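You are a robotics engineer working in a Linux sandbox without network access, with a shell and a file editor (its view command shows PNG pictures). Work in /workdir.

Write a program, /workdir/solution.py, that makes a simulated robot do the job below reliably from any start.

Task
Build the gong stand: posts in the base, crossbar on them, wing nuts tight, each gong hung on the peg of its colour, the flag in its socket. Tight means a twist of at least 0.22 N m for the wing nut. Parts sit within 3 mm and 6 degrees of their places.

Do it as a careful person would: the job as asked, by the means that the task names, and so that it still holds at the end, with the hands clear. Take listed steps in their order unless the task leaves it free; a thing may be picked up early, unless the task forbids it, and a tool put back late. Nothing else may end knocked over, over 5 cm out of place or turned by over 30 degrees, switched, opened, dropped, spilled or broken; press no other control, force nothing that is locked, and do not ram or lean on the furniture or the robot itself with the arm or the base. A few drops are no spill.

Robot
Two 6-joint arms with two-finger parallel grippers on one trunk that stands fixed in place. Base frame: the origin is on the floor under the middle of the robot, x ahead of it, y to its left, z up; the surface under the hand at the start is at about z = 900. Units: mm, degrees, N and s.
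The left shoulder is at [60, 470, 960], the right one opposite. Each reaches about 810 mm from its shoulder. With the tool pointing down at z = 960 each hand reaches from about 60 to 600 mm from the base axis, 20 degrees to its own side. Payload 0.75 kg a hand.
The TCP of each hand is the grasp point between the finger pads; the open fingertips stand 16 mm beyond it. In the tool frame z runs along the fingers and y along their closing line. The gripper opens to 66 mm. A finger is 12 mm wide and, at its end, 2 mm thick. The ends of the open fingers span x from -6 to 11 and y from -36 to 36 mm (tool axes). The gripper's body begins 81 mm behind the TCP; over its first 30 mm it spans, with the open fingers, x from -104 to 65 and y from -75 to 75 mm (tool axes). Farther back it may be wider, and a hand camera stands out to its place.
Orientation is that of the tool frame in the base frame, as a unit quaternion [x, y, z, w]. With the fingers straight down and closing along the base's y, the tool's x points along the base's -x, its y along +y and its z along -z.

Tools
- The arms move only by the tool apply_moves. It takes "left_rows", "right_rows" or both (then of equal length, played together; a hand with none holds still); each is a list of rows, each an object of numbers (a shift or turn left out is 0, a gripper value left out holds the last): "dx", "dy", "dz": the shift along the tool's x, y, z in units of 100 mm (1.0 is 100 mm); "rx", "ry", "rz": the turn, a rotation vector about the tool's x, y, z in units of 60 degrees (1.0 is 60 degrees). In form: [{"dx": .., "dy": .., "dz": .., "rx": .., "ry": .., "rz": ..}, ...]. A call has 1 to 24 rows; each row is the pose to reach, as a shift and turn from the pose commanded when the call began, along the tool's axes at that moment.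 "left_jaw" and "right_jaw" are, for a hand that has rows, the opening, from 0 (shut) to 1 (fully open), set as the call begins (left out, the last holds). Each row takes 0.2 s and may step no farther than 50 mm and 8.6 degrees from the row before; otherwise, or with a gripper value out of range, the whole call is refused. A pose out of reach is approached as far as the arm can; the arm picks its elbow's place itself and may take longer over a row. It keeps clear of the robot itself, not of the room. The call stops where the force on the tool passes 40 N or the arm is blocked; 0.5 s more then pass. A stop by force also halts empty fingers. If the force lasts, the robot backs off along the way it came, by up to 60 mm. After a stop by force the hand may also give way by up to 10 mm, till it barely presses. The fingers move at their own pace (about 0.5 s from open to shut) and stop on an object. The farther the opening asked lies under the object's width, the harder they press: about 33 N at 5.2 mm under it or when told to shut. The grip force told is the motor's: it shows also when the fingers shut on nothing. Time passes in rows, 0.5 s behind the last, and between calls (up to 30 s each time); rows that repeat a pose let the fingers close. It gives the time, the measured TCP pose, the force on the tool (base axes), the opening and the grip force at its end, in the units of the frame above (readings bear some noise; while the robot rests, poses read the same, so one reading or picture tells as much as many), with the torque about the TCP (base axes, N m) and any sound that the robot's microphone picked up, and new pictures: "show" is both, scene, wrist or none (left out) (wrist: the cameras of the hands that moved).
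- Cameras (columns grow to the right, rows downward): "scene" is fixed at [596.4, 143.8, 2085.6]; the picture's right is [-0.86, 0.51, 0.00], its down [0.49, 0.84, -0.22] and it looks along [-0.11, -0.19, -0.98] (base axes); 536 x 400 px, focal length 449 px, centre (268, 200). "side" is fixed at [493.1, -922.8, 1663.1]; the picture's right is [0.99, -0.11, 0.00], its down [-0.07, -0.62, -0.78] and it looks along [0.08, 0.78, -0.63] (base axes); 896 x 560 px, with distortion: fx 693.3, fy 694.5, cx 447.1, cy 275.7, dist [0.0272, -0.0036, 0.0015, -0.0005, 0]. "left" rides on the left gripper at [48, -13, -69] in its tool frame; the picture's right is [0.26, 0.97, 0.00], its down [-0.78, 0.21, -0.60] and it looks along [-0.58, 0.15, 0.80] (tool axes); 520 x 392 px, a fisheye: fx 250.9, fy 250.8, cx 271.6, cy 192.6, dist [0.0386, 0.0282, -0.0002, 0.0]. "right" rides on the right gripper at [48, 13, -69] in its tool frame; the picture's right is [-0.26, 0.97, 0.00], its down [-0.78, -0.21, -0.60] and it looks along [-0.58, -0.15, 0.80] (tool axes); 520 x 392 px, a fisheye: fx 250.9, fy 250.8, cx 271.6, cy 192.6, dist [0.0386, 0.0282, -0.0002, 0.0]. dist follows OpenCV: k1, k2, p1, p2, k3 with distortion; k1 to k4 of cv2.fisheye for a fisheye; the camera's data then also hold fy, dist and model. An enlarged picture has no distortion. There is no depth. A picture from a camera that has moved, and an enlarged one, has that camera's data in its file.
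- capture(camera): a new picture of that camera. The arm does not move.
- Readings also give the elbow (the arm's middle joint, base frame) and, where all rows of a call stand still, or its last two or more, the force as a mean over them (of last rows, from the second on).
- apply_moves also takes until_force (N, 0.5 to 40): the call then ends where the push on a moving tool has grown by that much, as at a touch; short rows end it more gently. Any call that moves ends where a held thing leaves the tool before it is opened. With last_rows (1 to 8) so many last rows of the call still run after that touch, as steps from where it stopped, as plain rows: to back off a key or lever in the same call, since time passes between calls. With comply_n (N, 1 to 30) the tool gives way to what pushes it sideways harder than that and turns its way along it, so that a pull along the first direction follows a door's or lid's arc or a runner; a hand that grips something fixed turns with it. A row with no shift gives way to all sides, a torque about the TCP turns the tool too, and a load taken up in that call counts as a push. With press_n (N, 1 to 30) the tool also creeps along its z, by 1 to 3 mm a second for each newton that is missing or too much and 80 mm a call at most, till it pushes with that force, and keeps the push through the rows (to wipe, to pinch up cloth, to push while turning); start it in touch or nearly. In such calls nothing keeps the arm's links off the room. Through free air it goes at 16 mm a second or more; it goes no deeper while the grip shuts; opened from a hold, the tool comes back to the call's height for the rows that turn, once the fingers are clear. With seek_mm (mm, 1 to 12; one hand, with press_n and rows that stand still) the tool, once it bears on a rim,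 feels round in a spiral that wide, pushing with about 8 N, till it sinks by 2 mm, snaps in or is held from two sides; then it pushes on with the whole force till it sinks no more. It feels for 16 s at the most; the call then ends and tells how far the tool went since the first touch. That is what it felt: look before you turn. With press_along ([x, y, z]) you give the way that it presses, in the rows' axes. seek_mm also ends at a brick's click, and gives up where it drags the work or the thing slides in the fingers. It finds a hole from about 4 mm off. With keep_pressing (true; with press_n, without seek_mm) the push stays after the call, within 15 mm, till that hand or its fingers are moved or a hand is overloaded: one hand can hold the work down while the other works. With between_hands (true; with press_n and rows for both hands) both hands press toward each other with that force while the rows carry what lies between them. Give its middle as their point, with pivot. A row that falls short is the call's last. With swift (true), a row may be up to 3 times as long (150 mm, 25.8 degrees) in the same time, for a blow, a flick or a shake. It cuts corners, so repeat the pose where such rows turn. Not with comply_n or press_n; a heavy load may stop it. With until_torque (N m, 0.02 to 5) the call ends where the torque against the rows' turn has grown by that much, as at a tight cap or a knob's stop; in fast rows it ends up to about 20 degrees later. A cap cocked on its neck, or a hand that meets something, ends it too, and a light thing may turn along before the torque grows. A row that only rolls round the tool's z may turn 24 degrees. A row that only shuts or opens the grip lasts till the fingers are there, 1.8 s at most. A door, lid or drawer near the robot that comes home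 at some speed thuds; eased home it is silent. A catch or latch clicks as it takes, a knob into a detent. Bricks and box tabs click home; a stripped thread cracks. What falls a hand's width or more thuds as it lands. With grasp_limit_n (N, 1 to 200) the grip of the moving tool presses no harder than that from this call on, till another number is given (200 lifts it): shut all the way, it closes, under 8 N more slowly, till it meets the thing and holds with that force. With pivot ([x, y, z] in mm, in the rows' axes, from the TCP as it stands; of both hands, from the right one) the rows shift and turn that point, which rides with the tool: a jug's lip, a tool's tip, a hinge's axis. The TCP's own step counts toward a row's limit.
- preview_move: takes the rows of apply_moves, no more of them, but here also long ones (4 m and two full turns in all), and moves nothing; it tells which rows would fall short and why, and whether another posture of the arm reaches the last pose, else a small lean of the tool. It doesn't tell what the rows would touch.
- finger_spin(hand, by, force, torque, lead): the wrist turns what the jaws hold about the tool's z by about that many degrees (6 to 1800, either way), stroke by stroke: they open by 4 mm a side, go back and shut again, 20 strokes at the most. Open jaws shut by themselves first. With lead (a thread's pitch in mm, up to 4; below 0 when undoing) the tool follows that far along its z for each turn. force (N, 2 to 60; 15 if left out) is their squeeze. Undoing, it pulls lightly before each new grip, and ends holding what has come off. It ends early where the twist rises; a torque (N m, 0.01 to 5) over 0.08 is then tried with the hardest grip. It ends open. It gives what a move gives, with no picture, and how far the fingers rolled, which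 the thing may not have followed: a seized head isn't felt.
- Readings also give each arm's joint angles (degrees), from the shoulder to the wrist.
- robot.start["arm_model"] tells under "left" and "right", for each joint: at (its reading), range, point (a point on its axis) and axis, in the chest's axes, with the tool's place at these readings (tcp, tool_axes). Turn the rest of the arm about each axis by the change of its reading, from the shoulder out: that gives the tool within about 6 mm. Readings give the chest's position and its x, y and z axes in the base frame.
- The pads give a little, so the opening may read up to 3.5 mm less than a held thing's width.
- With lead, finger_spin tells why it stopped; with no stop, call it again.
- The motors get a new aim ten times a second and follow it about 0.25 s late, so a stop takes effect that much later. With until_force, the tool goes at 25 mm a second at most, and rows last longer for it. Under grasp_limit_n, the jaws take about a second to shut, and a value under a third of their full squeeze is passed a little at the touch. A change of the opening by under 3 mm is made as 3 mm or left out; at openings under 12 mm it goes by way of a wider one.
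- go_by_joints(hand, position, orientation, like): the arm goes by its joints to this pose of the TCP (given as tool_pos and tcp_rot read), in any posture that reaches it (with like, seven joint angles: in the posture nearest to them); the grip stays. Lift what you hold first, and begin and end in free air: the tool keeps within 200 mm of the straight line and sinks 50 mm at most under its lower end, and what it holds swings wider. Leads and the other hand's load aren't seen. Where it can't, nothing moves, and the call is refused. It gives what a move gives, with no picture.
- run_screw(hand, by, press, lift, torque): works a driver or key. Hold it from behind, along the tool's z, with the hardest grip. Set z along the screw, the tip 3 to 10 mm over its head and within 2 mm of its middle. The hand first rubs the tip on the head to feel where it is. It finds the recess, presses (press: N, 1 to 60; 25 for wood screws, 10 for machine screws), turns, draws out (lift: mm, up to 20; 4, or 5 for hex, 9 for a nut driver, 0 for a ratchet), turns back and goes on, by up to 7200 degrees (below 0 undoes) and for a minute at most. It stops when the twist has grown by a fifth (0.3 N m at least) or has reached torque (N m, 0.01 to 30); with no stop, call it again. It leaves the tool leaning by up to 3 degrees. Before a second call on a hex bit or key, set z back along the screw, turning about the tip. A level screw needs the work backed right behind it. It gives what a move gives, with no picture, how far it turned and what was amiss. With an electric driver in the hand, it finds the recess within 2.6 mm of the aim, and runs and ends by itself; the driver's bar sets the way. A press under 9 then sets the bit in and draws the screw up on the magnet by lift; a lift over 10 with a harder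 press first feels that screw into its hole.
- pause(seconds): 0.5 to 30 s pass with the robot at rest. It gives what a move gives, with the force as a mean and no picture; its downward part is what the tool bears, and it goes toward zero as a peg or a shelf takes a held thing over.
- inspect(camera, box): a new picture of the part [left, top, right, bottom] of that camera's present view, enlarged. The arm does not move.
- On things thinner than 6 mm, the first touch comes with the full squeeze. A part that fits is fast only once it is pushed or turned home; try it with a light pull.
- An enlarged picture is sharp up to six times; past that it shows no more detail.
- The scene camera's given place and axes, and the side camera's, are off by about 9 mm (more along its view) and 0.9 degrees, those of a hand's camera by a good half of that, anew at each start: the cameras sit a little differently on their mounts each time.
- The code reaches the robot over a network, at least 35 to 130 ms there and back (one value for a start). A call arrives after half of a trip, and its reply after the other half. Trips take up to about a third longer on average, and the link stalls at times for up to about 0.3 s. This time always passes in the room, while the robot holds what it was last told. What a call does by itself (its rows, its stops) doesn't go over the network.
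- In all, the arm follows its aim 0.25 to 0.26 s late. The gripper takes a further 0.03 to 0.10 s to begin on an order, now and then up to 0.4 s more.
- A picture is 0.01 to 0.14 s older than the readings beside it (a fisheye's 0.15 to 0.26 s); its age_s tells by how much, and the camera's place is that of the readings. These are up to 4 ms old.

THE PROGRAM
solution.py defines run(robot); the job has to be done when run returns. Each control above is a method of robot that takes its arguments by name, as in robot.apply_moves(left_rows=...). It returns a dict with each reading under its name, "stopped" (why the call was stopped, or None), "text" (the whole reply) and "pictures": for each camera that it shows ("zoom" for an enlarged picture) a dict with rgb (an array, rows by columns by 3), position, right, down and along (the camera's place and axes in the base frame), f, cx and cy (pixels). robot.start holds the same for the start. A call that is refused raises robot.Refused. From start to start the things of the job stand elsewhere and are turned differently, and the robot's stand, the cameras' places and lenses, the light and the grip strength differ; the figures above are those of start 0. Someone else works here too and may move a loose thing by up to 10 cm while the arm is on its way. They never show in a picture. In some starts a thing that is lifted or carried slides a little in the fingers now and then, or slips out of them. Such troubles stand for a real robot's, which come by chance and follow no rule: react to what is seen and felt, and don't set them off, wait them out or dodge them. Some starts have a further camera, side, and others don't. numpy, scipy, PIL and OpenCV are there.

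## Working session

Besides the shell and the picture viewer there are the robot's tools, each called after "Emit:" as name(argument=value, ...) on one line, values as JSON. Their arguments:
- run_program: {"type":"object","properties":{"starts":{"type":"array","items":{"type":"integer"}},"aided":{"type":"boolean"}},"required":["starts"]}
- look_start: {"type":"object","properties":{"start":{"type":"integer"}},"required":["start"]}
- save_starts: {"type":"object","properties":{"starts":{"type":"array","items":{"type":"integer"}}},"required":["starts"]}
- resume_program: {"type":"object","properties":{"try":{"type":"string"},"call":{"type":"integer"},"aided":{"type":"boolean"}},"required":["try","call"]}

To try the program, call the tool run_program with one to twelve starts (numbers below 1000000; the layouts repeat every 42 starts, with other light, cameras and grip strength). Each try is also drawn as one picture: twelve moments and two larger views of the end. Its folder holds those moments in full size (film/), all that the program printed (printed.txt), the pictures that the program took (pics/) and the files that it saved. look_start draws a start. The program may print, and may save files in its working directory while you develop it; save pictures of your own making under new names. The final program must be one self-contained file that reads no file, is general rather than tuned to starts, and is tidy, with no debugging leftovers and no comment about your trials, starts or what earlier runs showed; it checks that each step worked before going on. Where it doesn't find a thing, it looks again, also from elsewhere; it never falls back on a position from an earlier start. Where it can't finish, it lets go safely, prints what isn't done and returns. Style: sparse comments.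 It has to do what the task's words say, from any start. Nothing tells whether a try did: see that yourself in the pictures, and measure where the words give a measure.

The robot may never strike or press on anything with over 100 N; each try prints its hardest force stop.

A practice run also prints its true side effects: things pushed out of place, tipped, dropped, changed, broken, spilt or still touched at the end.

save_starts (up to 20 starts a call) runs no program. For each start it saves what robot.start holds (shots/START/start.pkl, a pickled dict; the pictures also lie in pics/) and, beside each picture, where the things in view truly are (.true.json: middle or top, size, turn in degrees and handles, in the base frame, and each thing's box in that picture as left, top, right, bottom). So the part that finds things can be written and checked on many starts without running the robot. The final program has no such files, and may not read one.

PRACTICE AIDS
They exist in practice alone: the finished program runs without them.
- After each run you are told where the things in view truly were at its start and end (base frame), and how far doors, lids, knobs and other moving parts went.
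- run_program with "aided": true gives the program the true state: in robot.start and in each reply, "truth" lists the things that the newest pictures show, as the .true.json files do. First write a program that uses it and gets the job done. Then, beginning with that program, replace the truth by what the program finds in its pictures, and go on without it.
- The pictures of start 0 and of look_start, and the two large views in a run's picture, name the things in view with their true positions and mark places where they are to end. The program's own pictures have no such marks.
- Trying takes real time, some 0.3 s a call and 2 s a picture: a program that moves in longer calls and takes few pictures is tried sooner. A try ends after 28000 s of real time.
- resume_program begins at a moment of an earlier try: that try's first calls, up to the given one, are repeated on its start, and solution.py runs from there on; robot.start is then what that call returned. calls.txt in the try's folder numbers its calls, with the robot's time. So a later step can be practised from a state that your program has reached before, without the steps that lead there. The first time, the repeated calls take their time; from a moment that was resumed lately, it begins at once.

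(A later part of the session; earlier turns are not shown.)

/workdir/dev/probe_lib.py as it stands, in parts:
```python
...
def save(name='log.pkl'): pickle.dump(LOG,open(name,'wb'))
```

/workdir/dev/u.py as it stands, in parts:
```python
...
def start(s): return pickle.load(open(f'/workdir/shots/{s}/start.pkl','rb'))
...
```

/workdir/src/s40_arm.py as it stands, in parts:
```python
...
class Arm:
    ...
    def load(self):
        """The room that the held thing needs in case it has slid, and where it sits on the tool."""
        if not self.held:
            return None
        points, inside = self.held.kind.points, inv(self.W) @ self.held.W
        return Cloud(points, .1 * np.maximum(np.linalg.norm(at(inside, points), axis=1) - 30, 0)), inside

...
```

```bash
cd /workdir; cat src/s60_handle.py
```

```text
# ---------------------------------------------------------------- looking, picking and passing

Hold = collections.namedtuple("Hold", "cost arm grip q W play", defaults=(PLAY,))


def joint_cost(a, b):
    return np.abs(a - b) @ (1, 1, 1, .5, .5, .3) / 100


def park(arm, ask_way=True):
    q, other = np.array([25.0 * arm.side, -14, 96, 0, 95, 0]), arm.world.other(arm)
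    try:
        if np.abs(arm.q - q).max() > 4:
            arm.travel(q)
    except NoWay:
        if other.held or not ask_way:
            raise
        park(other, False)
        arm.travel(q)


def go(arm, q):
    """Travels there; the other arm makes room if it has to."""
    other = arm.world.other(arm)
    if not other.held and arm.gaps(q, other.boxes(), arm.width, arm.load())[0] < 14:
        park(other)
    try:
        arm.travel(q)
    except NoWay:
        if other.held:
            raise
        park(other)
        arm.travel(q)


def vantage(arm, points, distances, cost_of, keep_off=(), count=4000):
    """A posture from which the arm's camera sees the points; cost_of rates ways from them to the camera and joints."""
    world, point = arm.world, points.mean(0)
    ways = unit(RNG.normal(size=(count, 3)) + unit(arm.stand[:3, 3] + 400 * Z - point))
    sight = unit(np.array([-.2, .06 * arm.side, 1]) + RNG.normal(size=(count, 3)) * .08)
    spin = RNG.normal(size=(count, 3))
    bases = [np.stack([z, unit(np.cross(z, y)), unit(np.cross(z, np.cross(z, y)))], -1)
             for z, y in ((-ways, spin), (sight, Y))]
    W = np.tile(np.eye(4), (count, 1, 1))
    W[:, :3, :3] = bases[0] @ bases[1].swapaxes(1, 2)
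    eyes = point + ways * RNG.uniform(*distances, (count, 1))
    W[:, :3, 3] = eyes - W[:, :3, :3] @ arm.camera.T[:3, 3]
    both, margin = arm.solve(W)
    k, branch = np.nonzero((margin > 3) & (W[:, 0, 3, None] > 190))
    q = both[k, branch]
    cost = cost_of(ways[k], q) + joint_cost(q, arm.q)
    boxes, screens = sum(world.obstacles(arm), list(keep_off)), world.screens(arm.name)
    screens = [(shape, T) for shape, T in screens if norm(T[:3, 3] - arm.W[:3, 3]) > 40]
    order = np.argsort(cost)[:300]
    best, least = None, np.inf
    for i in order[arm.gaps(q[order], boxes, arm.width, arm.load()) > 14][:25]:
        hidden = np.any([shape.hides(at(inv(T), eyes[k[i]]), at(inv(T), points), -1) for shape, T in screens], 0)
        if cost[i] + 10 * hidden.mean() < least:
            best, least = q[i], cost[i] + 10 * hidden.mean()
    if best is None:
        raise NoWay("no place for the %s camera" % arm.name)
    return best


def calibrate(arm, marks):
    """Learns how the camera sits and how the joints' zeros are off; tells whether the pictures then agree."""
    world, shots = arm.world, []
    still = world.base, world.bar, world.gong_holder, world.post_holder
    for mark in marks:
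        def cost_of(ways, q):
            fresh = [np.linalg.norm((q - seen) * (1, 1, 1, 1, 1, .4), axis=1) for seen, _, _ in shots]
            return 30 * np.maximum(.6 - ways[:, 2], 0) - np.min(fresh + [np.full(len(q), 100)], 0) / 20

        go(arm, vantage(arm, mark[None], (200, 300) if shots else (260, 340), cost_of))
        view = world.picture(arm.name)
        shots.append((arm.q, arm.reply, view))
        world.observe(view, arm.name, *still, slack=(3, 1), least=.37)
        for thing in still:
            world.observe(view, arm.name, thing, least=.55)
    # Only the fingers stay dark through all the pictures.
    fingers, brightest = copy.copy(view), np.max([view.image for _, _, view in shots], 0)
    fingers.maps, fingers.image = {}, np.maximum(brightest, .5 * np.median(brightest))
    fingers.rgb = fingers.image.astype(np.uint8)
    if not world.observe(fingers, arm.name, arm.tool, slack=(3, .1), least=.7):
        return False
    agreeing = 0
    for _, reply, view in shots:
        arm.take_readings(reply)
        verdicts = [world.observe(view, arm.name, thing, least=.55) for thing in still]
        agreeing += verdicts.count(True) >= max(1, verdicts.count(False))
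        view.maps.clear()
    return agreeing >= len(shots) - 1


def reaches(arm, tools, way, back=40):
    """The arm's joints at tool poses, backed off from them and moved along the way; and how awkward that is."""
    moved = tools.copy()
    moved[..., :3, 3] += way
    both, margin = arm.solve(np.stack([tools, backed(tools, back), moved], -3))
    margin, both = np.minimum(margin.min(-2), 40 - np.ptp(both, axis=-3).max(-1)), both.swapaxes(-2, -3)
    cost = 12 / (1 + np.abs(margin) / 4) + joint_cost(both[..., 0, :], arm.q) / 2
    return both, np.where(margin > 0, cost, np.inf)


def holds(arm, poses, way, grips, boxes, play, suits=lambda W: 0):
    """The grips with which an arm can have a thing at one of the poses, move it along the way, and come or go empty."""
    if not grips:
        return []
    tools = np.array(poses) @ np.array([grip.T for grip in grips])[:, None]
    both, costs = reaches(arm, tools, way)
    both = both.reshape(len(grips), -1, 3, 6)
    blind = 8 * np.maximum(-tools[..., :3, 0] @ unit(way), 0)
    costs = (costs + (blind + [suits(W) for W in poses])[..., None]).reshape(len(grips), -1)
    widths, found = np.array([grip.width for grip in grips]), {}
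    for rank, choice in enumerate(costs.argsort(1).T[:16]):
        wanted = np.isfinite(costs[np.arange(len(grips)), choice])
        wanted &= [rank < 3 or k not in found for k in range(len(grips))]
        for width in set(widths[wanted]):
            i = np.flatnonzero(wanted & (widths == width))
            gap = np.full(len(i), np.inf)
            for mix, room in (((1, 0, 0), play), ((.7, .3, 0), play), ((0, 1, 0), play), ((0, 0, 1), 0)):
                free = gap > .5
                gap[free] = np.minimum(gap[free], arm.gaps(mix @ both[i[free], choice[i[free]]], boxes, width + room))
            for k, g in zip(i[gap > .5], gap[gap > .5]):
                hold = Hold(costs[k, choice[k]] + 14 / (1 + g) + grips[k].cost, arm, grips[k], both[k, choice[k], 0],
                            poses[choice[k] // 2], play)
                found[k] = min(hold, found.get(k, hold), key=COST)
    return sorted(found.values(), key=COST)


def can_share(first, second, room):
    """Whether two hands can hold a thing at once, the second coming in and the first going off."""
    return first.T[:3, 2] @ second.T[:3, 2] < .3 and all(
        hand_cloud(round(a.width + PLAY)).gaps([backed(a.T, d) for d in (0, 20, 45)],
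                                               placed_boxes(hand_boxes(b.width), b.T)).min() > room
        for a, b in ((first, second), (second, first)))


def meeting(thing, giver, given, taker, taken, boxes, count=600):
    """Joints of both arms for passing a thing low over the bench, or None."""
    world = giver.world
    across = unit(given.T[:3, 2] - taken.T[:3, 2])
    R = (Rotation.from_rotvec(RNG.normal(size=(count, 3)) * .45).as_matrix() @ frame(-giver.side * Y, X)
         @ turns(2, RNG.uniform(0, 360, count)) @ frame(across, RNG.normal(size=3)).T)
    spot = world.base.centre + RNG.uniform((-170, -130, 60), (10, 130, 290), (count, 3))
    W = np.tile(np.eye(4), (count, 1, 1))
    W[:, :3, :3], W[:, :3, 3] = R, spot - R @ thing.kind.centre
    cost, joints = (spot[:, 2] - world.table) / 60 + np.maximum(80 - world.inland(spot).min(1), 0) / 15, []
    for arm, grip in ((giver, given), (taker, taken)):
        both, costs = reaches(arm, W @ grip.T, 5 * Z, 60)
        cost = cost + costs.min(1)
        joints.append(both[np.arange(count), costs.argmin(1)])
    for order in np.array_split(np.argsort(cost)[:np.isfinite(cost).sum()], 6):
        order = order[thing.kind.cloud.gaps(W[order], boxes) > 14]
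        for arm, grip, q in ((giver, given, joints[0]), (taker, taken, joints[1])):
            for k in (0, 1):
                order = order[arm.gaps(q[order, k], boxes, grip.width + PLAY) > 12]
        if len(order):
            return joints[0][order[0], 0], joints[1][order[0], 0]
    return None


def free_spots(world, thing, boxes, count=2500):
    """Poses in which a thing could lie on the bench, and how cramped it is there."""
    spots = RNG.uniform((230, -330, world.table + 2), (world.base.centre[0] + 60, 330, world.table + 2), (count, 3))
    poses = np.tile(np.eye(4), (count, 1, 1))
    poses[:, :3, :3], poses[:, :3, 3] = turns(2, RNG.uniform(0, 360, count)), spots
    rests = [T for T in thing.kind.rests if abs(T[2, 2] - thing.kind.rests[0][2, 2]) < .1]
    poses = poses @ max(rests, key=lambda T: T[2, :3] @ thing.W[2, :3])
    room = np.min([box_distance(at(inv(T), spots), half) for T, half in boxes[1:]] + [*world.inland(spots).T - 15], 0)
    good = np.flatnonzero(room > 12)
    good = good[thing.kind.cloud.gaps(poses[good], boxes[1:]) > 8]
    return poses[good], np.maximum(60 - room[good], 0) / 3


def relay(world, thing, starts, ends, boxes):
    """A first hold, and one to lay the thing down so that it can be taken up in a grip that ends the job."""
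    poses, cramped = free_spots(world, thing, boxes)
    groups, total = [], cramped
    for group in (starts, ends):
        group = [h for h in group if len(poses) and
                 hand_cloud(round(h.grip.width + PLAY)).gaps(poses[0] @ h.grip.T, boxes[:1])[0] > 2][:24]
        if not group:
            return None
        total = total + np.min([h.cost + reaches(h.arm, poses @ h.grip.T, 30 * Z)[1].min(1) for h in group], 0)
        groups.append(group)
    options = []
    for k in np.argsort(total)[:min(40, np.isfinite(total).sum())]:
        downs, ups = ([(h.cost + there.cost, h, there) for arm in world.arms for there in
                       holds(arm, [poses[k]], 30 * Z, [h.grip for h in group if h.arm is arm], boxes, PLAY)
                       for h in group if h.arm is arm and h.grip is there.grip] for group in groups)
        options += [(cost + min(map(COST, ups)) + cramped[k], a, b) for cost, a, b in downs if ups]
        if len(options) > 8:
            break
    return min(options, key=COST)[1:] if options else None


def plan(world, thing, goals, way, lift, suits, play):
    """The hold of a thing where it is now, and the next: at a goal, in the other hand or on a free spot."""
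    boxes = world.fixed_boxes([thing])
    holder = next((arm for arm in world.arms if arm.held is thing), None)
    if holder:
        starts = [Hold(0.0, holder, Grip(inv(thing.W) @ holder.W, holder.grip.width), holder.q, thing.W)]
    else:
        starts = [h for arm in world.arms for h in holds(arm, [thing.W], lift, thing.grips, boxes, play)]
    ends = [h for arm in world.arms for h in
            holds(arm, goals, way, thing.grips + [h.grip for h in starts if arm is holder], boxes, 6, suits)]
    starts, ends = sorted(starts, key=COST), sorted(ends, key=COST)
    chains = [(a.cost + b.cost - a.grip.cost, a, b) for a in starts for b in ends
              if a.arm is b.arm and a.grip is b.grip]
    passable, room = thing.kind.size > 50, 3.5 + 2 * thing.fumbled
    first_room = room - 1.5 * bool(holder)
    chains += [(a.cost + b.cost + 25, a, b) for a in starts for b in ends
               if passable and a.arm is not b.arm and a.grip.T[:3, 2] @ b.grip.T[:3, 2] < .3]
    for _, a, b in sorted(chains, key=COST)[:1500]:
        if a.arm is b.arm or (can_share(a.grip, b.grip, first_room)
                              and meeting(thing, a.arm, a.grip, b.arm, b.grip, boxes)):
            return a, b
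    for a, b in sorted(itertools.product(starts[:8], ends[:8]), key=lambda pair: pair[0].cost + pair[1].cost):
        helper = world.other(a.arm)
        for grip in thing.grips if a.arm is b.arm and passable else ():
            if (grip.cost < 10 and can_share(a.grip, grip, first_room) and can_share(grip, b.grip, room)
                    and meeting(thing, a.arm, a.grip, helper, grip, boxes)
                    and meeting(thing, helper, grip, b.arm, b.grip, boxes)):
                return a, Hold(0.0, helper, grip, None, None)
    return relay(world, thing, starts, ends, boxes)


def close_on(arm, thing, grip):
    """Comes the last way in, shuts the fingers and checks that the thing is between them."""
    world = arm.world
    arm.line(backed(thing.W @ grip.T, 22))
    arm.settle(backed(thing.W @ grip.T, 22), 1.5)
    if world.look(arm.name, [thing])[0] is False:
        arm.line(backed(arm.W, 30))
        raise Lost(thing)
    W = thing.W @ grip.T
    arm.line(W, 6)
    arm.settle(W, .9, tries=4)
    if grip.skims and hand_cloud(round(arm.width)).gaps(W, world.fixed_boxes([thing]))[0] < 2.5:
        arm.line(shifted(W, -1.5 * Z), touching=True)
    opening = arm.width
    arm.set_jaw(0)
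    if not -grip.yields < arm.width - grip.width < 2.5:
        arm.set_jaw(opening)
        arm.line(backed(arm.W, 40))
        raise Lost(thing)
    arm.grip = grip._replace(width=arm.width)


def reach_for(hold, thing):
    arm, grip = hold.arm, hold.grip
    arm.set_jaw(grip.width + hold.play)
    go(arm, arm.nearest(backed(thing.W @ grip.T, 40), hold.q))
    try:
        if not any(arm.world.look(arm.name, [thing], slacks=[(2, 3)])):
            raise Lost(thing)
        close_on(arm, thing, grip)
    except Lost:
        thing.shun(grip)
        raise


def take_over(arm, thing):
    """From now on the thing rides in this hand, centred between its pads."""
    pinch = arm.W @ pose((4.5, 0, 10))
    thing.attach(arm.tool)
    thing.loosen((.4, 1, .4, 2, 1.5, 2), pinch)
    rest = arm.W @ inv(arm.grip.T)
    arm.world.beliefs.tell(Marker(thing, inv(rest) @ pinch), arm.tool, pinch, (9, .3, 9, 2.5, 30, 2.5))
    arm.held, thing.mounted = thing, False


def pick(hold, thing, lift):
    arm, support = hold.arm, thing.parent
    reach_for(hold, thing)
    take_over(arm, thing)
    arm.line(shifted(arm.W, lift), 6, touching=True)
    if support:
        support.loosen((1, 1, 0, 0, 0, .7))
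    check_held(arm)


def pick_anyhow(world, thing, lift, play):
    """Takes a thing up in the easiest grip, whatever is to follow; gives that hold, or None."""
    boxes = world.fixed_boxes([thing])
    hold = min((h for arm in world.arms for h in holds(arm, [thing.W], lift, thing.grips, boxes, play)),
               key=COST, default=None)
    if hold:
        pick(hold, thing, lift)
    return hold


def check_held(arm):
    """Measures anew how the thing sits in the fingers, as it may have slid."""
    world, thing = arm.world, arm.held
    for slide in (1.5, 4, 8):
        thing.loosen(slide * np.array([1, .05, 1, .3, 2, .3]), arm.W @ pose((4.5, 0, 10)))
        if world.look(arm.name, [thing], slacks=[(1, 1)])[0] is not False:
            return
    if not world.look("scene", [thing])[0]:
        raise Slipped(arm)


def let_go(arm, clear=45):
    thing, arm.held = arm.held, None
    if thing.parent is arm.tool:
        thing.attach(None)
    arm.set_jaw(arm.width + 10)
    with contextlib.suppress(NoWay):
        arm.line(backed(arm.W, clear))


def put_down(hold):
    arm = hold.arm
    thing, world = arm.held, arm.world
    go(arm, arm.nearest(shifted(hold.W, 30 * Z) @ inv(thing.W) @ arm.W, hold.q))
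    check_held(arm)
    W = hold.W @ inv(thing.W) @ arm.W
    arm.line(W, 6)
    arm.settle(W, 1.2, tries=3)
    let_go(arm)
    thing.loosen((2, 2, 2, 4, 4, 4), pose(thing.centre))
    world.lay(thing)
    if not world.look(arm.name, [thing])[0]:
        raise Lost(thing)


def shed(arm):
    """Empties a hand whose hold can't be trusted; what is still in it and not in its seat goes to a free spot."""
    world, thing = arm.world, arm.held
    if arm.width > 2 and not (thing.place and thing.in_place()):
        arm.grip = arm.grip._replace(width=arm.width)
        boxes, inside = world.fixed_boxes(), inv(arm.W) @ thing.W
        spots, cramped = free_spots(world, thing, boxes)
        for spot in spots[np.argsort(cramped + np.linalg.norm(spots[:, :3, 3] - arm.W[:3, 3], axis=1) / 30)[:60]]:
            W = pose(spot[:3, 3], frame(unit(spot[:3, 3] - arm.stand[:3, 3]) - 2 * Z, arm.W[:3, 1]))
            W[2, 3] += world.table + 6 - min(at(W @ inside, thing.kind.points)[:, 2].min(), W[2, 3] - 25)
            found = holds(arm, [W @ inside], 30 * Z, [arm.grip._replace(T=inv(inside))], boxes, PLAY)
            if found:
                go(arm, arm.nearest(shifted(W, 30 * Z), found[0].q))
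                arm.line(W, 6)
                break
    thing.found = False
    let_go(arm, 30)


def pass_to(taker, grip, thing):
    world = taker.world
    giver = world.other(taker)
    given = giver.grip._replace(T=inv(thing.W) @ giver.W)
    joints = meeting(thing, giver, given, taker, grip, world.fixed_boxes(), 3000)
    if not joints:
        raise Trouble("no room to pass the %s" % thing.name)
    if taker.gaps(taker.q, giver.boxes(joints[0]), taker.width)[0] < 14:
        park(taker)
    go(giver, joints[0])
    check_held(giver)
    taker.set_jaw(grip.width + PLAY)
    taker.travel(taker.nearest(backed(thing.W @ grip.T, 60), joints[1]))
    world.look(taker.name, [thing], slacks=[(2, 2), (4, 4)])
    try:
        close_on(taker, thing, grip)
    except Lost:
        thing.fumbled += 1
        raise Trouble("the %s hand missed the %s" % (taker.name, thing.name))
    take_over(taker, thing)
    let_go(giver, 55)
    check_held(taker)


def pushes(world, thing, boxes):
    """Shifts along the bench that are free for a thing, and how cramped it would lie after them."""
    shifts = np.array([length * rot(Z, a) @ X for a in range(0, 360, 15) for length in (30, 50, 75)])
    sweep = np.array([[shifted(thing.W, share * shift + 2 * Z) for share in (.25, .5, .75, 1)] for shift in shifts])
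    need = min(thing.kind.cloud.gaps(shifted(thing.W, 2 * Z), boxes)[0] - .7, 1)
    ends = thing.centre + shifts
    free = thing.kind.cloud.gaps(sweep, boxes).reshape(-1, 4).min(1) > need
    free &= (world.inland(ends) > np.minimum(world.inland(thing.centre) + 5, 35)).all(1)
    room = np.min([box_distance(at(inv(T), ends + up * Z), half) for T, half in boxes for up in (50, 110)], 0)
    cost = 40 * world.peril(thing, ends) - room.clip(max=120) / 3 - thing.kind.cloud.gaps(sweep[:, -1], boxes)
    return shifts[free], cost[free]


def rake(world, thing, count=20000):
    """Draws a thing that no grip reaches into the open: the fingertips push it from behind, or bear on it if flat."""
    boxes, points = world.fixed_boxes([thing]), at(thing.W, thing.kind.points)
    shifts, cramped = pushes(world, thing, boxes[1:])
    floor, height, options = points[:, 2].min(), np.ptp(points[:, 2]), []
    for arm, width, on_top in itertools.product(world.arms, (0, 14), {False, height < 12}) if len(shifts) else ():
        k = RNG.integers(len(shifts), size=count)
        ahead, W = unit(shifts[k]), np.tile(np.eye(4), (count, 1, 1))
        lean, towards, roll = RNG.uniform((0, 0, 0), (55, 360, 360), (count, 3)).T
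        W[:, :3, :3] = turns(2, towards) @ turns(1, 180 - lean) @ turns(2, roll)
        tips = box_points((-.3, 9.4), (-width / 2 - 2.6, width / 2 + 2.6), [16]) @ W[:, :3, :3].swapaxes(1, 2)
        lowest = tips[np.arange(count), tips[..., 2].argmin(1)]
        if on_top:
            face = points[points[:, 2] > floor + height / 2]
            W[:, :3, 3] = .7 * face[RNG.integers(len(face), size=count)] + .3 * face.mean(0) - lowest + Z
        else:
            W[:, :3, 3] = thing.centre - ahead * RNG.uniform(6, thing.kind.size / 2 + 10, (count, 1)) - tips.mean(1)
            W[:, 2, 3] = floor + np.clip(height / 3 - 1, .3, 4) - lowest[:, 2]
        cost = cramped[k] + 6 * on_top + lean / 10 + np.ptp(tips[..., 2], axis=1) + 5 * (not width)
        cost += 6 * np.abs((W[:, :3, 1] * ahead).sum(1))
        both, costs = reaches(arm, W, shifts[k])
        cost, q = cost + costs.min(1), both[np.arange(count), costs.argmin(1)]
        for order in np.array_split(np.argsort(cost)[:np.isfinite(cost).sum()], 12):
            if not on_top:
                gap = hand_cloud(width).gaps(W[order], thing.boxes)
                order = order[(gap > 2) & (gap < 7)]
                order = order[arm.gaps(q[order, 1], thing.boxes, width) > 2]
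            for mix in ((1, 0, 0), (0, 0, 1), (.5, 0, .5), (0, 1, 0)):
                order = order[arm.gaps(mix @ q[order], boxes, width) > .5]
            if len(order):
                i = order[0]
                options.append((cost[i], arm, width, q[i, 0], inv(thing.W) @ W[i], shifts[k[i]], on_top))
                break
    if not options:
        return False
    _, arm, width, q, T, shift, on_top = min(options, key=COST)
    arm.set_jaw(width)
    go(arm, arm.nearest(backed(thing.W @ T, 40), q))
    arm.line(backed(thing.W @ T, 22))
    world.look(arm.name, [thing])
    W = thing.W @ T
    arm.line(W, 6)
    arm.settle(W, .9, tries=4)
    W = shifted(W, -Z * (5 if on_top else 1.5 * (height < 8)))
    arm.line(W, touching=True)
    arm.line(shifted(W, shift), 6, W, touching=True)
    thing.put(shifted(thing.W, shift), 6 * [5])
    arm.line(backed(shifted(arm.W, 4 * Z - 4 * unit(shift)), 30), touching=True)
    return True


def stand_moves(world, post, farthest):
    """Free moves of the stand by a post, each a slide along it and a turn about its other end, with their effort."""
    base = world.base
    far = at(base.W, at(inv(base.W), post.W[:3, 3]) * (-1, 1, 1))
    boxes = world.fixed_boxes([thing for thing in world.things if thing.rides_on(base)])[1:]
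    need = min(base.kind.cloud.gaps(base.W, boxes)[0] - 1, 5)
    for turn, slide in itertools.product(range(-20, 21, 2), range(-farthest, farthest + 1, 10)):
        way = [twist(share * np.r_[slide * base.W[:3, 0], 0, 0, turn], far) for share in np.linspace(.2, 1, 5)]
        if base.kind.cloud.gaps([move @ base.W for move in way], boxes).min() > need:
            yield 2 * abs(turn) + abs(slide), way[-1]


def drag_stand(arm, post, move):
    """Moves the stand by a grip low on a post; tells whether there is such a grip."""
    world, base, handle = arm.world, arm.world.base, post.centre
    grips = [grip for grip in post.grips if at(grip.T, (4.5, 0, 9))[2] < 70]
    found = holds(arm, [post.W], at(move, handle) - handle, grips, world.fixed_boxes([post]), PLAY)
    if not found:
        return False
    reach_for(min(found, key=lambda h: h.cost + at(h.grip.T, (4.5, 0, 9))[2] / 3), post)
    start = arm.W
    arm.play(arm.path_through([between(start, move @ start, t) for t in eased(12)]), touching=True)
    arm.set_jaw(arm.width + PLAY)
    base.T = twist(untwist(arm.W @ inv(start), handle) * (1, 1, 0, 0, 0, 1), handle) @ base.T
    base.loosen((3, 3, 0, 0, 0, 3), pose(handle))
    arm.line(backed(arm.W, 45))
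    world.jostle()
    if not world.sight(base, ("scene", arm.name)):
        raise Lost(base)
    if world.bar.mounted:
        world.look("scene", [world.bar])
    world.look(arm.name, [base, post])
    return True


def make_room(world, thing, lift):
    """Slides the stand away from a thing that lies too close beside it for a hand; tells whether that can be done."""
    stand, options = [other for other in world.things if other.found and other.rides_on(world.base)], []
    beside = (np.abs(at(inv(world.base.W), thing.centre)) > world.base.kind.points.max(0))[:2].any()
    for arm in world.arms if beside else ():
        wanted = holds(arm, [thing.W], lift, thing.grips, world.fixed_boxes([thing] + stand), PLAY)[:50]
        for post in (post for post in world.posts if post.mounted and wanted):
            for effort, move in stand_moves(world, post, 80):
                moved = [b for part in stand for b in placed_boxes(part.boxes, move)]
                gaps = arm.gaps(np.array([h.q for h in wanted]), moved, max(h.grip.width for h in wanted) + PLAY)
                away = max((at(move, post.centre) - post.centre)[0], 0)
                if gaps.max() > 6:
                    options.append((effort + 2 * away - 2 * np.sort(gaps.clip(0))[-4:].sum(), post, move))
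    return any(drag_stand(arm, post, move) for _, post, move in sorted(options, key=COST)[:40]
               for arm in sorted(world.arms, key=lambda arm: norm(post.centre - arm.stand[:3, 3])))


def move_out(world, thing, lift):
    """Where no plan serves, a loose thing is taken in any grip and let go on a free spot, or else got into the open."""
    if thing.parent is None and thing.studied and not (
            pick_anyhow(world, thing, lift, PLAY / 2) or rake(world, thing) or make_room(world, thing, lift)):
        raise Trouble("no hand gets at the %s" % thing.name)
    for arm in world.arms:
        if arm.held:
            shed(arm)


def bring(world, thing, goals, way, lift, suits=lambda W: 0):
    """Gets a thing into a hand that can put it at one of the goals; returns that hold."""
    for _ in range(7):
        pair = (plan(world, thing, goals, way, lift, suits, PLAY)
                or plan(world, thing, goals, way, lift, suits, PLAY / 2))
        if not pair:
            if world.trim_clutter():
                continue
            move_out(world, thing, lift)
            raise Lost(thing)
        now, then = pair
        if now.arm.held is not thing:
            pick(now, thing, lift)
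        elif then.arm is not now.arm:
            pass_to(then.arm, then.grip, thing)
        elif any(then.W is goal for goal in goals):
            return then
        else:
            put_down(then)
    raise Trouble("the %s can't be brought to its place" % thing.name)
```

```bash
cd /workdir/runs/054_start307; ls pics | grep png | sed -n '100,160p' | tr '\n' ' '; echo; cat pics/$(ls pics | grep json | sed -n '120p'); cat /workdir/src/s40_arm.py
```

```text
1133_zoom.png 1136_zoom.png 1139_zoom.png 113_zoom.png 1142_zoom.png 1144_left.png 1146_zoom.png 1149_zoom.png 1151_zoom.png 1153_zoom.png 1155_left.png 1157_zoom.png 1159_zoom.png 125_zoom.png 126_zoom.png 129_zoom.png 130_zoom.png 134_zoom.png 135_zoom.png 140_zoom.png 142_zoom.png 147_zoom.png 149_zoom.png 153_zoom.png 154_zoom.png 157_zoom.png 158_zoom.png 169_zoom.png 170_zoom.png 173_zoom.png 174_zoom.png 178_zoom.png 179_zoom.png 185_right.png 187_right.png 196_right.png 199_right.png 201_zoom.png 202_zoom.png 203_zoom.png 205_zoom.png 206_zoom.png 208_zoom.png 209_zoom.png 210_zoom.png 211_zoom.png 212_zoom.png 223_zoom.png 224_zoom.png 225_zoom.png 226_zoom.png 227_zoom.png 233_zoom.png 234_zoom.png 235_zoom.png 236_zoom.png 237_zoom.png 241_zoom.png 242_zoom.png 243_zoom.png 244_zoom.png 
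{"position": [403.5, -437.1, 1068.4], "right": [0.9762, -0.094, -0.1956], "down": [-0.1142, -0.989, -0.0941], "along": [-0.1846, 0.1142, -0.9761], "f": 470.6, "cx": 304.9, "cy": 472.8, "age_s": 0.173}# ---------------------------------------------------------------- moving an arm

OPEN = 66
STRAIGHT = 9
BERTH = 15
SWEEP = np.array([1, 1, .8, .4, .4, .3])
# Degrees that each joint gives way: per metre of lever to elbow, wrist and tool, per litre of load, and by friction
SAG = np.array([(0, 1, 0, 0, 0, 0), (0, 1.1, 1.1, 0, 0, 0), (0, .8, .85, 2.1, 1.5, 0)])
LOAD_SAG = np.array([0, 7.5, 8, 24, 13, 0])
FRICTION = np.array([(.25, .14, .19, .1, .07, .18), (0, .45, .28, .15, .3, 0)])


def eased(count):
    t = np.arange(1, count + 1) / count
    return t * t * (3 - 2 * t)


def joint_path(a, b, count):
    return a + eased(count)[:, None] * (b - a)


def legs(a, b):
    """The stretches of the way between two postures; the wrist passes through its straight in one of its own."""
    corners, bend = [a, b], np.sign(b[4]) * np.eye(6)[4]
    if abs(a[4]) < STRAIGHT:
        corners.insert(1, a + bend * (14 - a @ bend))
    elif a[4] * b[4] < 0:
        middle = a + (b - a) * a[4] / (a[4] - b[4])
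        corners[1:1] = middle - 14 * bend, middle + 14 * bend
    return list(zip(corners, corners[1:]))


def cheapest_way(tolls, free, tests=250):
    """The toll and the nodes from the first to the second; only the edges of the cheapest way so far are tested."""
    passed = set()
    for _ in range(tests):
        total, towards = dijkstra(tolls, indices=1, return_predecessors=True)
        if np.isinf(total[0]):
            break
        way = [0]
        while way[-1] != 1:
            way.append(towards[way[-1]])
        edges = sorted((edge for edge in zip(way, way[1:]) if edge not in passed), key=min)
        if not edges:
            return total[0], way
        if free(*edges[0]):
            passed.add(edges[0])
        else:
            tolls[edges[0]] = tolls[edges[0][::-1]] = np.inf
    return np.inf, []


class Arm:
    def __init__(self, world, name):
        start, beliefs = world.robot.start, world.beliefs
        self.world, self.name, self.side = world, name, 1 if name == "left" else -1
        self.chain = Chain(start["arm_model"][name])
        chest = pose(start["chest position"], Rotation.from_matrix(np.transpose(start["chest axes"])).as_matrix())
        self.stand = chest @ pose(self.chain.shoulder)
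        self.foot = Frame(beliefs, self.stand, (6, 6, 3, .6, .6, .6))
        self.joints = Joints(beliefs, self.chain, self.foot)
        self.tool = Frame(beliefs, np.eye(4), 6 * [.1], self.joints)
        mount = inv(tool_reading(start, name)) @ View(start["pictures"][name]).told
        self.camera = Frame(beliefs, mount, (5, 5, 6, .4, .4, .4), self.tool)
        self.take_readings(start)
        self.aim, self.way, self.bias = self.q, np.zeros(6), np.zeros(6)
        self.held = self.grip = None

    @property
    def q(self):
        return self.joints.read

    @property
    def W(self):
        return self.tool.W

    def take_readings(self, reply):
        chain, name = self.chain, self.name
        angles = np.array(reply[name + "_joint angles"])[chain.USED] * chain.sign + chain.zero
        q = chain.nearest(inv(self.stand) @ tool_reading(reply, name), angles)
        change = np.abs(q - self.q).sum()
        keep = np.exp(-change / 150)
        self.tool.T = twist(keep * untwist(self.tool.T, 0 * Z), 0 * Z)
        self.tool.fade(keep)
        self.joints.read = q
        self.joints.nudge(0)
        self.tool.loosen(np.sqrt(1.003 + .04 * min(change, 3) - keep ** 2) * np.array([.4, .4, .4, .15, .15, .15]))
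        self.reply, self.width = reply, reply[name + "_width"]
        self.wrench = np.r_[reply[name + "_wrist_force"], reply[name + "_wrist_torque"]]

    def solve(self, W):
        """Joint readings in both wrist postures for true tool poses, and how well the arm is placed there."""
        both, spare = self.chain.solve(inv(self.foot.W) @ W @ inv(self.tool.T))
        both = both - self.joints.offset
        room = np.minimum(both - self.chain.low, self.chain.high - both).min(-1)
        return both, np.minimum.reduce(np.broadcast_arrays(
            room - 4, np.abs(both[..., 4]) - 14, spare[..., None] - 7, self.fold_gap(both)))

    def nearest(self, W, like):
        offset = self.joints.offset
        return self.chain.nearest(inv(self.foot.W) @ W @ inv(self.tool.T), like + offset) - offset

    def fold_gap(self, q):
        """The gap between the hand's outer parts and its own forearm."""
        back = -(turns(2, -q[..., 5]) @ turns(1, -q[..., 4]))[..., 2]
        parts = np.array([(-85, 0, 85), (0, 62, 110), (0, -62, 110)])
        along = np.maximum(back @ parts.T, 0)
        return (np.sqrt((parts ** 2).sum(1) - along ** 2) - (62, 50, 50)).min(-1)

    def poses(self, q):
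        """True poses of the tool and of the forearm."""
        elbow, _, axes, T = self.chain.links(q + self.joints.offset)
        forearm = T.copy()
        forearm[..., :3, :3], forearm[..., :3, 3] = axes, elbow
        return self.foot.W @ T @ self.tool.T, self.foot.W @ forearm

    def boxes(self, q=None, width=None):
        """The room that the other arm has to leave to this one."""
        tool, forearm = self.poses(self.q if q is None else q)
        boxes = placed_boxes(hand_boxes(self.width if width is None else width), tool) + placed_boxes(FOREARM, forearm)
        return [(T, half + BERTH) for T, half in boxes]

    def load(self):
        """The room that the held thing needs in case it has slid, and where it sits on the tool."""
        if not self.held:
            return None
        points, inside = self.held.kind.points, inv(self.W) @ self.held.W
        return Cloud(points, .1 * np.maximum(np.linalg.norm(at(inside, points), axis=1) - 30, 0)), inside

    def gaps(self, q, boxes, width, load=None):
        tool, forearm = self.poses(q)
        gaps = np.minimum(hand_cloud(round(width)).gaps(tool, boxes), FOREARM_CLOUD.gaps(forearm, boxes))
        return gaps if load is None else np.minimum(gaps, load[0].gaps(tool @ load[1], boxes))

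    def lag(self, q, way):
        """How far the aim has to lie from the joints, against their sag and friction."""
        (axes, points), (elbow, wrist, _, T) = self.chain.axes(q), self.chain.links(q)
        levers = np.array([(np.cross(p - points, -Z) * axes).sum(1) / 1000 for p in (elbow, wrist, T[:3, 3])])
        sag = (levers * SAG).sum(0) + levers[2] * LOAD_SAG * (self.held.kind.volume if self.held else 0)
        return way * (FRICTION[0] + FRICTION[1] * np.abs(sag)) - sag + self.bias

    def send(self, aims, jaw=None, **how):
        """Plays rows to these joint aims; tells why it stopped, if it did."""
        if jaw is not None:
            how[self.name + "_jaw"] = float(np.clip(jaw / OPEN, 0, 1))
        todo, stride = list(aims), 3 if how.get("swift") else 1
        while todo:
            rows, origin, last = [], inv(self.chain.tool(self.aim)), np.eye(4)
            while todo and len(rows) < 24:
                T = origin @ self.chain.tool(todo[0])
                step = inv(last) @ T
                if norm(step[:3, 3]) > 48 * stride or norm(rotvec(step[:3, :3])) > 8.3 * stride:
                    todo.insert(0, (self.aim + todo[0]) / 2)
                    continue
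                values = np.r_[T[:3, 3] / 100, rotvec(T[:3, :3]) / 60]
                rows.append(dict(zip(("dx", "dy", "dz", "rx", "ry", "rz"), values.tolist())))
                self.aim, last = todo.pop(0), T
            stopped = self.review(self.world.act("apply_moves", **{self.name + "_rows": rows}, **how))
            if stopped:
                return stopped
        return None

    def review(self, reply):
        """After a move that ended early, the aim is where the arm is; gives the reason."""
        stopped = reply["stopped"] or np.abs(self.aim - self.q).max() > 9 and "it fell short"
        if stopped:
            self.bias = np.zeros(6)
            self.aim = self.q + self.lag(self.q, 0)
        for arm in self.world.arms:
            if arm.held and arm.width < max(arm.grip.width - 4, arm.grip.width / 3):
                raise Slipped(arm)
        return stopped

    def play(self, path, touching=False, **how):
        """Follows joint readings, one a row. In free air it learns from what it misses by."""
        aims, last = [], self.q
        for q in path:
            self.way, last = np.clip(self.way + (q - last) / .15, -1, 1), q
            aims.append(q + self.lag(q, self.way))
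        stopped = self.send(aims, **how)
        miss = path[-1] - self.q
        if not touching and not stopped:
            unloaded = norm(self.wrench[:3]) < 7
            if np.abs(miss).max() < 2.5:
                wanted = self.bias + .5 * miss
                self.bias = np.clip(wanted, -1.2, 1.2)
                self.aim = self.aim - unloaded * (wanted - self.bias)
            elif unloaded:
                self.aim = self.q + self.lag(self.q, self.way)
        return stopped

    def path_through(self, poses, like=None):
        path = [self.q if like is None else like]
        for W in poses:
            path.append(self.nearest(W, path[-1]))
        path = np.array(path)
        if ((path[1:] < self.chain.low + 1).any() or (path[1:] > self.chain.high - 1).any()
                or path[1:, 2].min() < 9 or np.abs(np.diff(path, axis=0)).max() > 30):
            raise NoWay("the way is out of the %s arm's reach" % self.name)
        return path[1:]

    def line(self, W, step=12.0, start=None, **how):
        start = self.W if start is None else start
        d = untwist(W @ inv(start), start[:3, 3])
        count = int(max(norm(d[:3]) / step, 2.5 * norm(d[3:]) / step)) + 2
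        return self.play(self.path_through([between(start, W, t) for t in eased(count)]), **how)

    def settle(self, W, within=.6, point=(0, 0, 0), loose=None, tries=8):
        """Corrects till a point of the tool is where the pose puts it; along the loose way less is asked."""
        for _ in range(tries):
            miss = at(W, point) - at(self.W, point)
            if loose is not None:
                miss -= .7 * loose * (miss @ loose)
            if norm(miss) < within and norm(rotvec(W[:3, :3] @ self.W[:3, :3].T)) < .8:
                return True
            self.line(W)
        return False

    def ease(self):
        """Stops pressing, without backing off."""
        self.way = np.zeros(6)
        self.play([self.q] * 2, touching=True)

    def set_jaw(self, opening, **how):
        self.send([self.aim] * 4, opening, **how)

    def by_ways(self, ends, spread, count=130):
        """Postures near the two ends of a way and between them."""
        tools, vias = self.poses(ends)[0], []
        for k in range(count):
            share = RNG.choice([0, .5, 1, RNG.random()])
            via = ends[0] + share * (ends[1] - ends[0])
            if k % 2:
                W = backed(between(*tools, share), RNG.uniform(0, 90) * RNG.integers(2))
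                via = self.nearest(shifted(W, spread * RNG.uniform((-30, -30, 0), (30, 30, 90))), via)
            else:
                via += spread * RNG.random() * 2 * (RNG.normal(size=6) * (10, 7, 9, 12, 12, 12) - (0, 10, 4, 0, 0, 0))
            vias.append(via)
        return vias

    def short_cuts(self, way, spread, count=160):
        """The corners of a way, and postures beside and below it."""
        shares = RNG.uniform(0, len(way) - 1, count)
        vias = np.transpose([np.interp(shares, range(len(way)), joint) for joint in way.T])
        floor, tools = self.poses(way)[0][:, 2, 3].min(), self.poses(vias)[0]
        tools[:, :3, :3] = self.poses(vias + spread * RNG.normal(size=(count, 6)) * (0, 0, 0, 15, 15, 20))[0][:, :3, :3]
        tools[:, :3, 3] += spread * RNG.uniform((-60, -60, -110), (60, 60, 10), (count, 3))
        tools[:, 2, 3] = np.maximum(tools[:, 2, 3], floor)
        return [*way[1:-1], *map(self.nearest, tools, vias)]

    def tolls(self, postures):
        """What the way between each two postures costs; a load should stay low and well over the bench."""
        a, b = postures[:, None], postures[None]
        tolls = np.abs(a - b) @ SWEEP + 12
        if self.held:
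            q = a + (b - a) * np.linspace(.1, .9, 5)[:, None, None, None]
            spots = self.poses(q)[0][..., :3, :] @ np.r_[at(inv(self.W), self.held.centre), 1]
            length = np.linalg.norm(np.diff(spots, axis=0), axis=-1).sum(0)
            tolls += self.world.peril(self.held, spots).mean(0) * (4 * tolls + 8 * length)
        return tolls

    def route(self, goal):
        """Joint postures to pass through: the cheapest free way over by-ways that spread ever wider."""
        ends, load = np.array([self.q, goal]), self.load()
        groups = self.world.obstacles(self)
        tight = [self.gaps(ends, boxes, self.width, load) for boxes in groups]

        def free(a, b, widen, room=12):
            path = np.vstack([np.linspace(p, q, int(np.abs(q - p) @ SWEEP / 1.8) + 3)[1:] for p, q in legs(a, b)])
            more = widen * np.abs(path[:, None] - ends) @ (6, 6, 5, 2, 2, 1) - 1.5
            return (self.poses(path)[0][:, 0, 3].min() > min(170, self.W[0, 3] - 5) and self.fold_gap(path).min() > -4
                    and all((self.gaps(path[k::4], boxes, self.width, load)
                             > np.minimum(gaps + more[k::4], room).min(1)).all()
                            for k in (1, 3, 0, 2) for boxes, gaps in zip(groups, tight)))

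        def search(vias, widen, room=12):
            vias = np.clip(vias, np.maximum(self.chain.low + 5, (-120, -60, 20, -180, -180, -180)), self.chain.high - 5)
            usable = (np.abs(vias[:, 4]) > 15) & (self.gaps(vias, sum(groups, []), self.width, load) > room - 2)
            postures = np.r_[ends, vias[usable][:70]]
            total, nodes = cheapest_way(self.tolls(postures), lambda i, k: free(*postures[[i, k]], widen, room))
            return total, postures[nodes]

        if self.gaps(goal, groups[1], self.width)[0] < -2 - BERTH:
            raise NoWay("the other arm is in the %s arm's way" % self.name)
        if not load and free(*ends, .12):
            return [goal]
        for spread, widen in ((1, .12), (1.5, .08), (2, .05), (2, .03), (3, .02)):
            best = search(self.by_ways(ends, spread), widen)
            if np.isfinite(best[0]):
                for spread in (1, 1, .7, .5) if load else ():
                    best = min(best, search(self.short_cuts(best[1], spread), widen, 18), key=COST)
                return list(best[1][1:])
        raise NoWay("no free way for the %s arm" % self.name)

    def travel(self, goal):
        """Rows can't tell the wrist's two postures apart, so the arm changes between them by its joints."""
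        def follow():
            stopped = path and self.play(path)
            if stopped:
                raise NoWay("the %s arm was held up: %s" % (self.name, stopped))
            path.clear()

        corners, path = [self.q] + self.route(goal), []
        for a, b in itertools.chain(*map(legs, corners, corners[1:])):
            if a[4] * np.sign(b[4]) < STRAIGHT:
                follow()
                self.go_by_joints(b)
            else:
                size = np.abs(b - a)
                rows = max(size[:3].sum() * 1.3, size[3:].sum() * .9) / (5 if self.held else 7)
                path += list(joint_path(a, b, int(rows) + 3))
        follow()

    def go_by_joints(self, q):
        aim = q + self.lag(q, 0)
        T = self.stand @ self.chain.tool(aim)
        reply = self.world.act("go_by_joints", hand=self.name, position=T[:3, 3].tolist(),
                               orientation=Rotation.from_matrix(T[:3, :3]).as_quat().tolist(),
                               like=np.insert((aim - self.chain.zero) * self.chain.sign, 2, 0).tolist())
        self.aim = aim
        stopped = self.review(reply)
        if stopped:
            raise NoWay("the %s arm was held up: %s" % (self.name, stopped))
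```

```bash
cd /workdir/dev; cat > sheet.py <<'E'
import sys,glob,os,json,numpy as np
from PIL import Image,ImageDraw
d,a,b=sys.argv[1],int(sys.argv[2]),int(sys.argv[3])
calls=[l.split() for l in open(d+'/calls.txt')]
pc=[c for c in calls if c[3] in('inspect','capture')]
pics=sorted([p for p in glob.glob(d+'/pics/*.png') if not os.path.basename(p).startswith('000')],key=lambda p:int(os.path.basename(p).split('_')[0]))
print(len(pc),len(pics))
sel=[(c,p) for c,p in zip(pc,pics) if a<=int(c[0])<=b]
n=len(sel); cols=int(sys.argv[4]) if len(sys.argv)>4 else 5; S=1400//cols
im=Image.new('RGB',(cols*S,-(-n//cols)*S))
for i,(c,p) in enumerate(sel):
    t=Image.open(p).convert('RGB'); t.thumbnail((S,S)); j=json.load(open(p[:-3]+'json'))
    ImageDraw.Draw(t).text((3,3),'%s %ss %s\n%s'%(c[0],c[1],os.path.basename(p),np.round(j['position'])),fill=(255,255,0)); im.paste(t,(i%cols*S,i//cols*S))
im.save('/workdir/dev/sheet.png')
E
python3 sheet.py ../runs/054_start307 255 318 5
```

```text
472 472
```

View /workdir/dev/sheet.png

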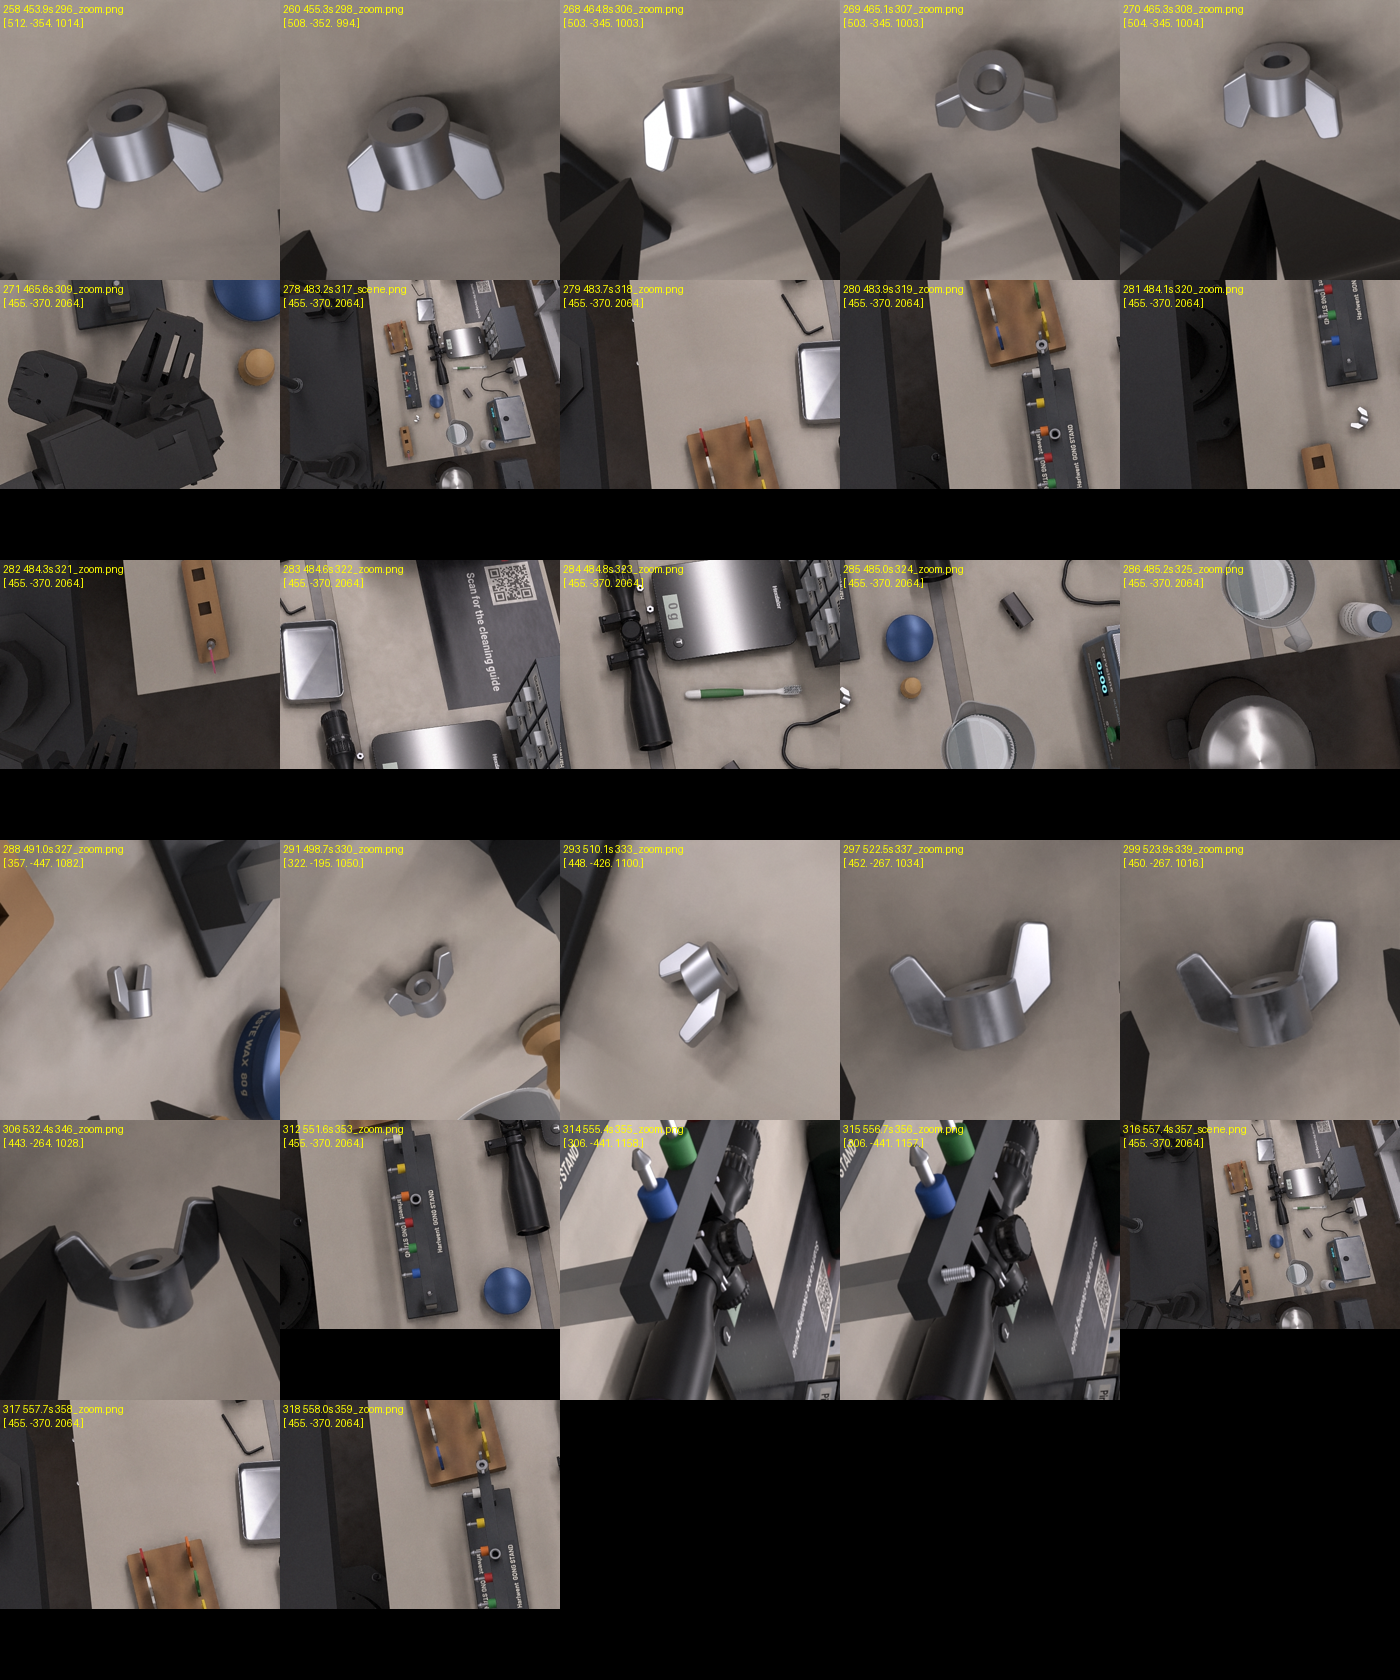

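```bash
cd /workdir; cat > solution.py <<'E'
def run(robot):
    print(robot.start["text"][:1500])
    print({k: v for k, v in robot.start.items() if k in ("stopped", "sound", "t")})
    print(robot.start.get("truth"))
    r = robot.capture(camera="scene")
    print([t for t in r.get("truth", []) if "nut" in str(t)])
E
```

```text
(no output)
```

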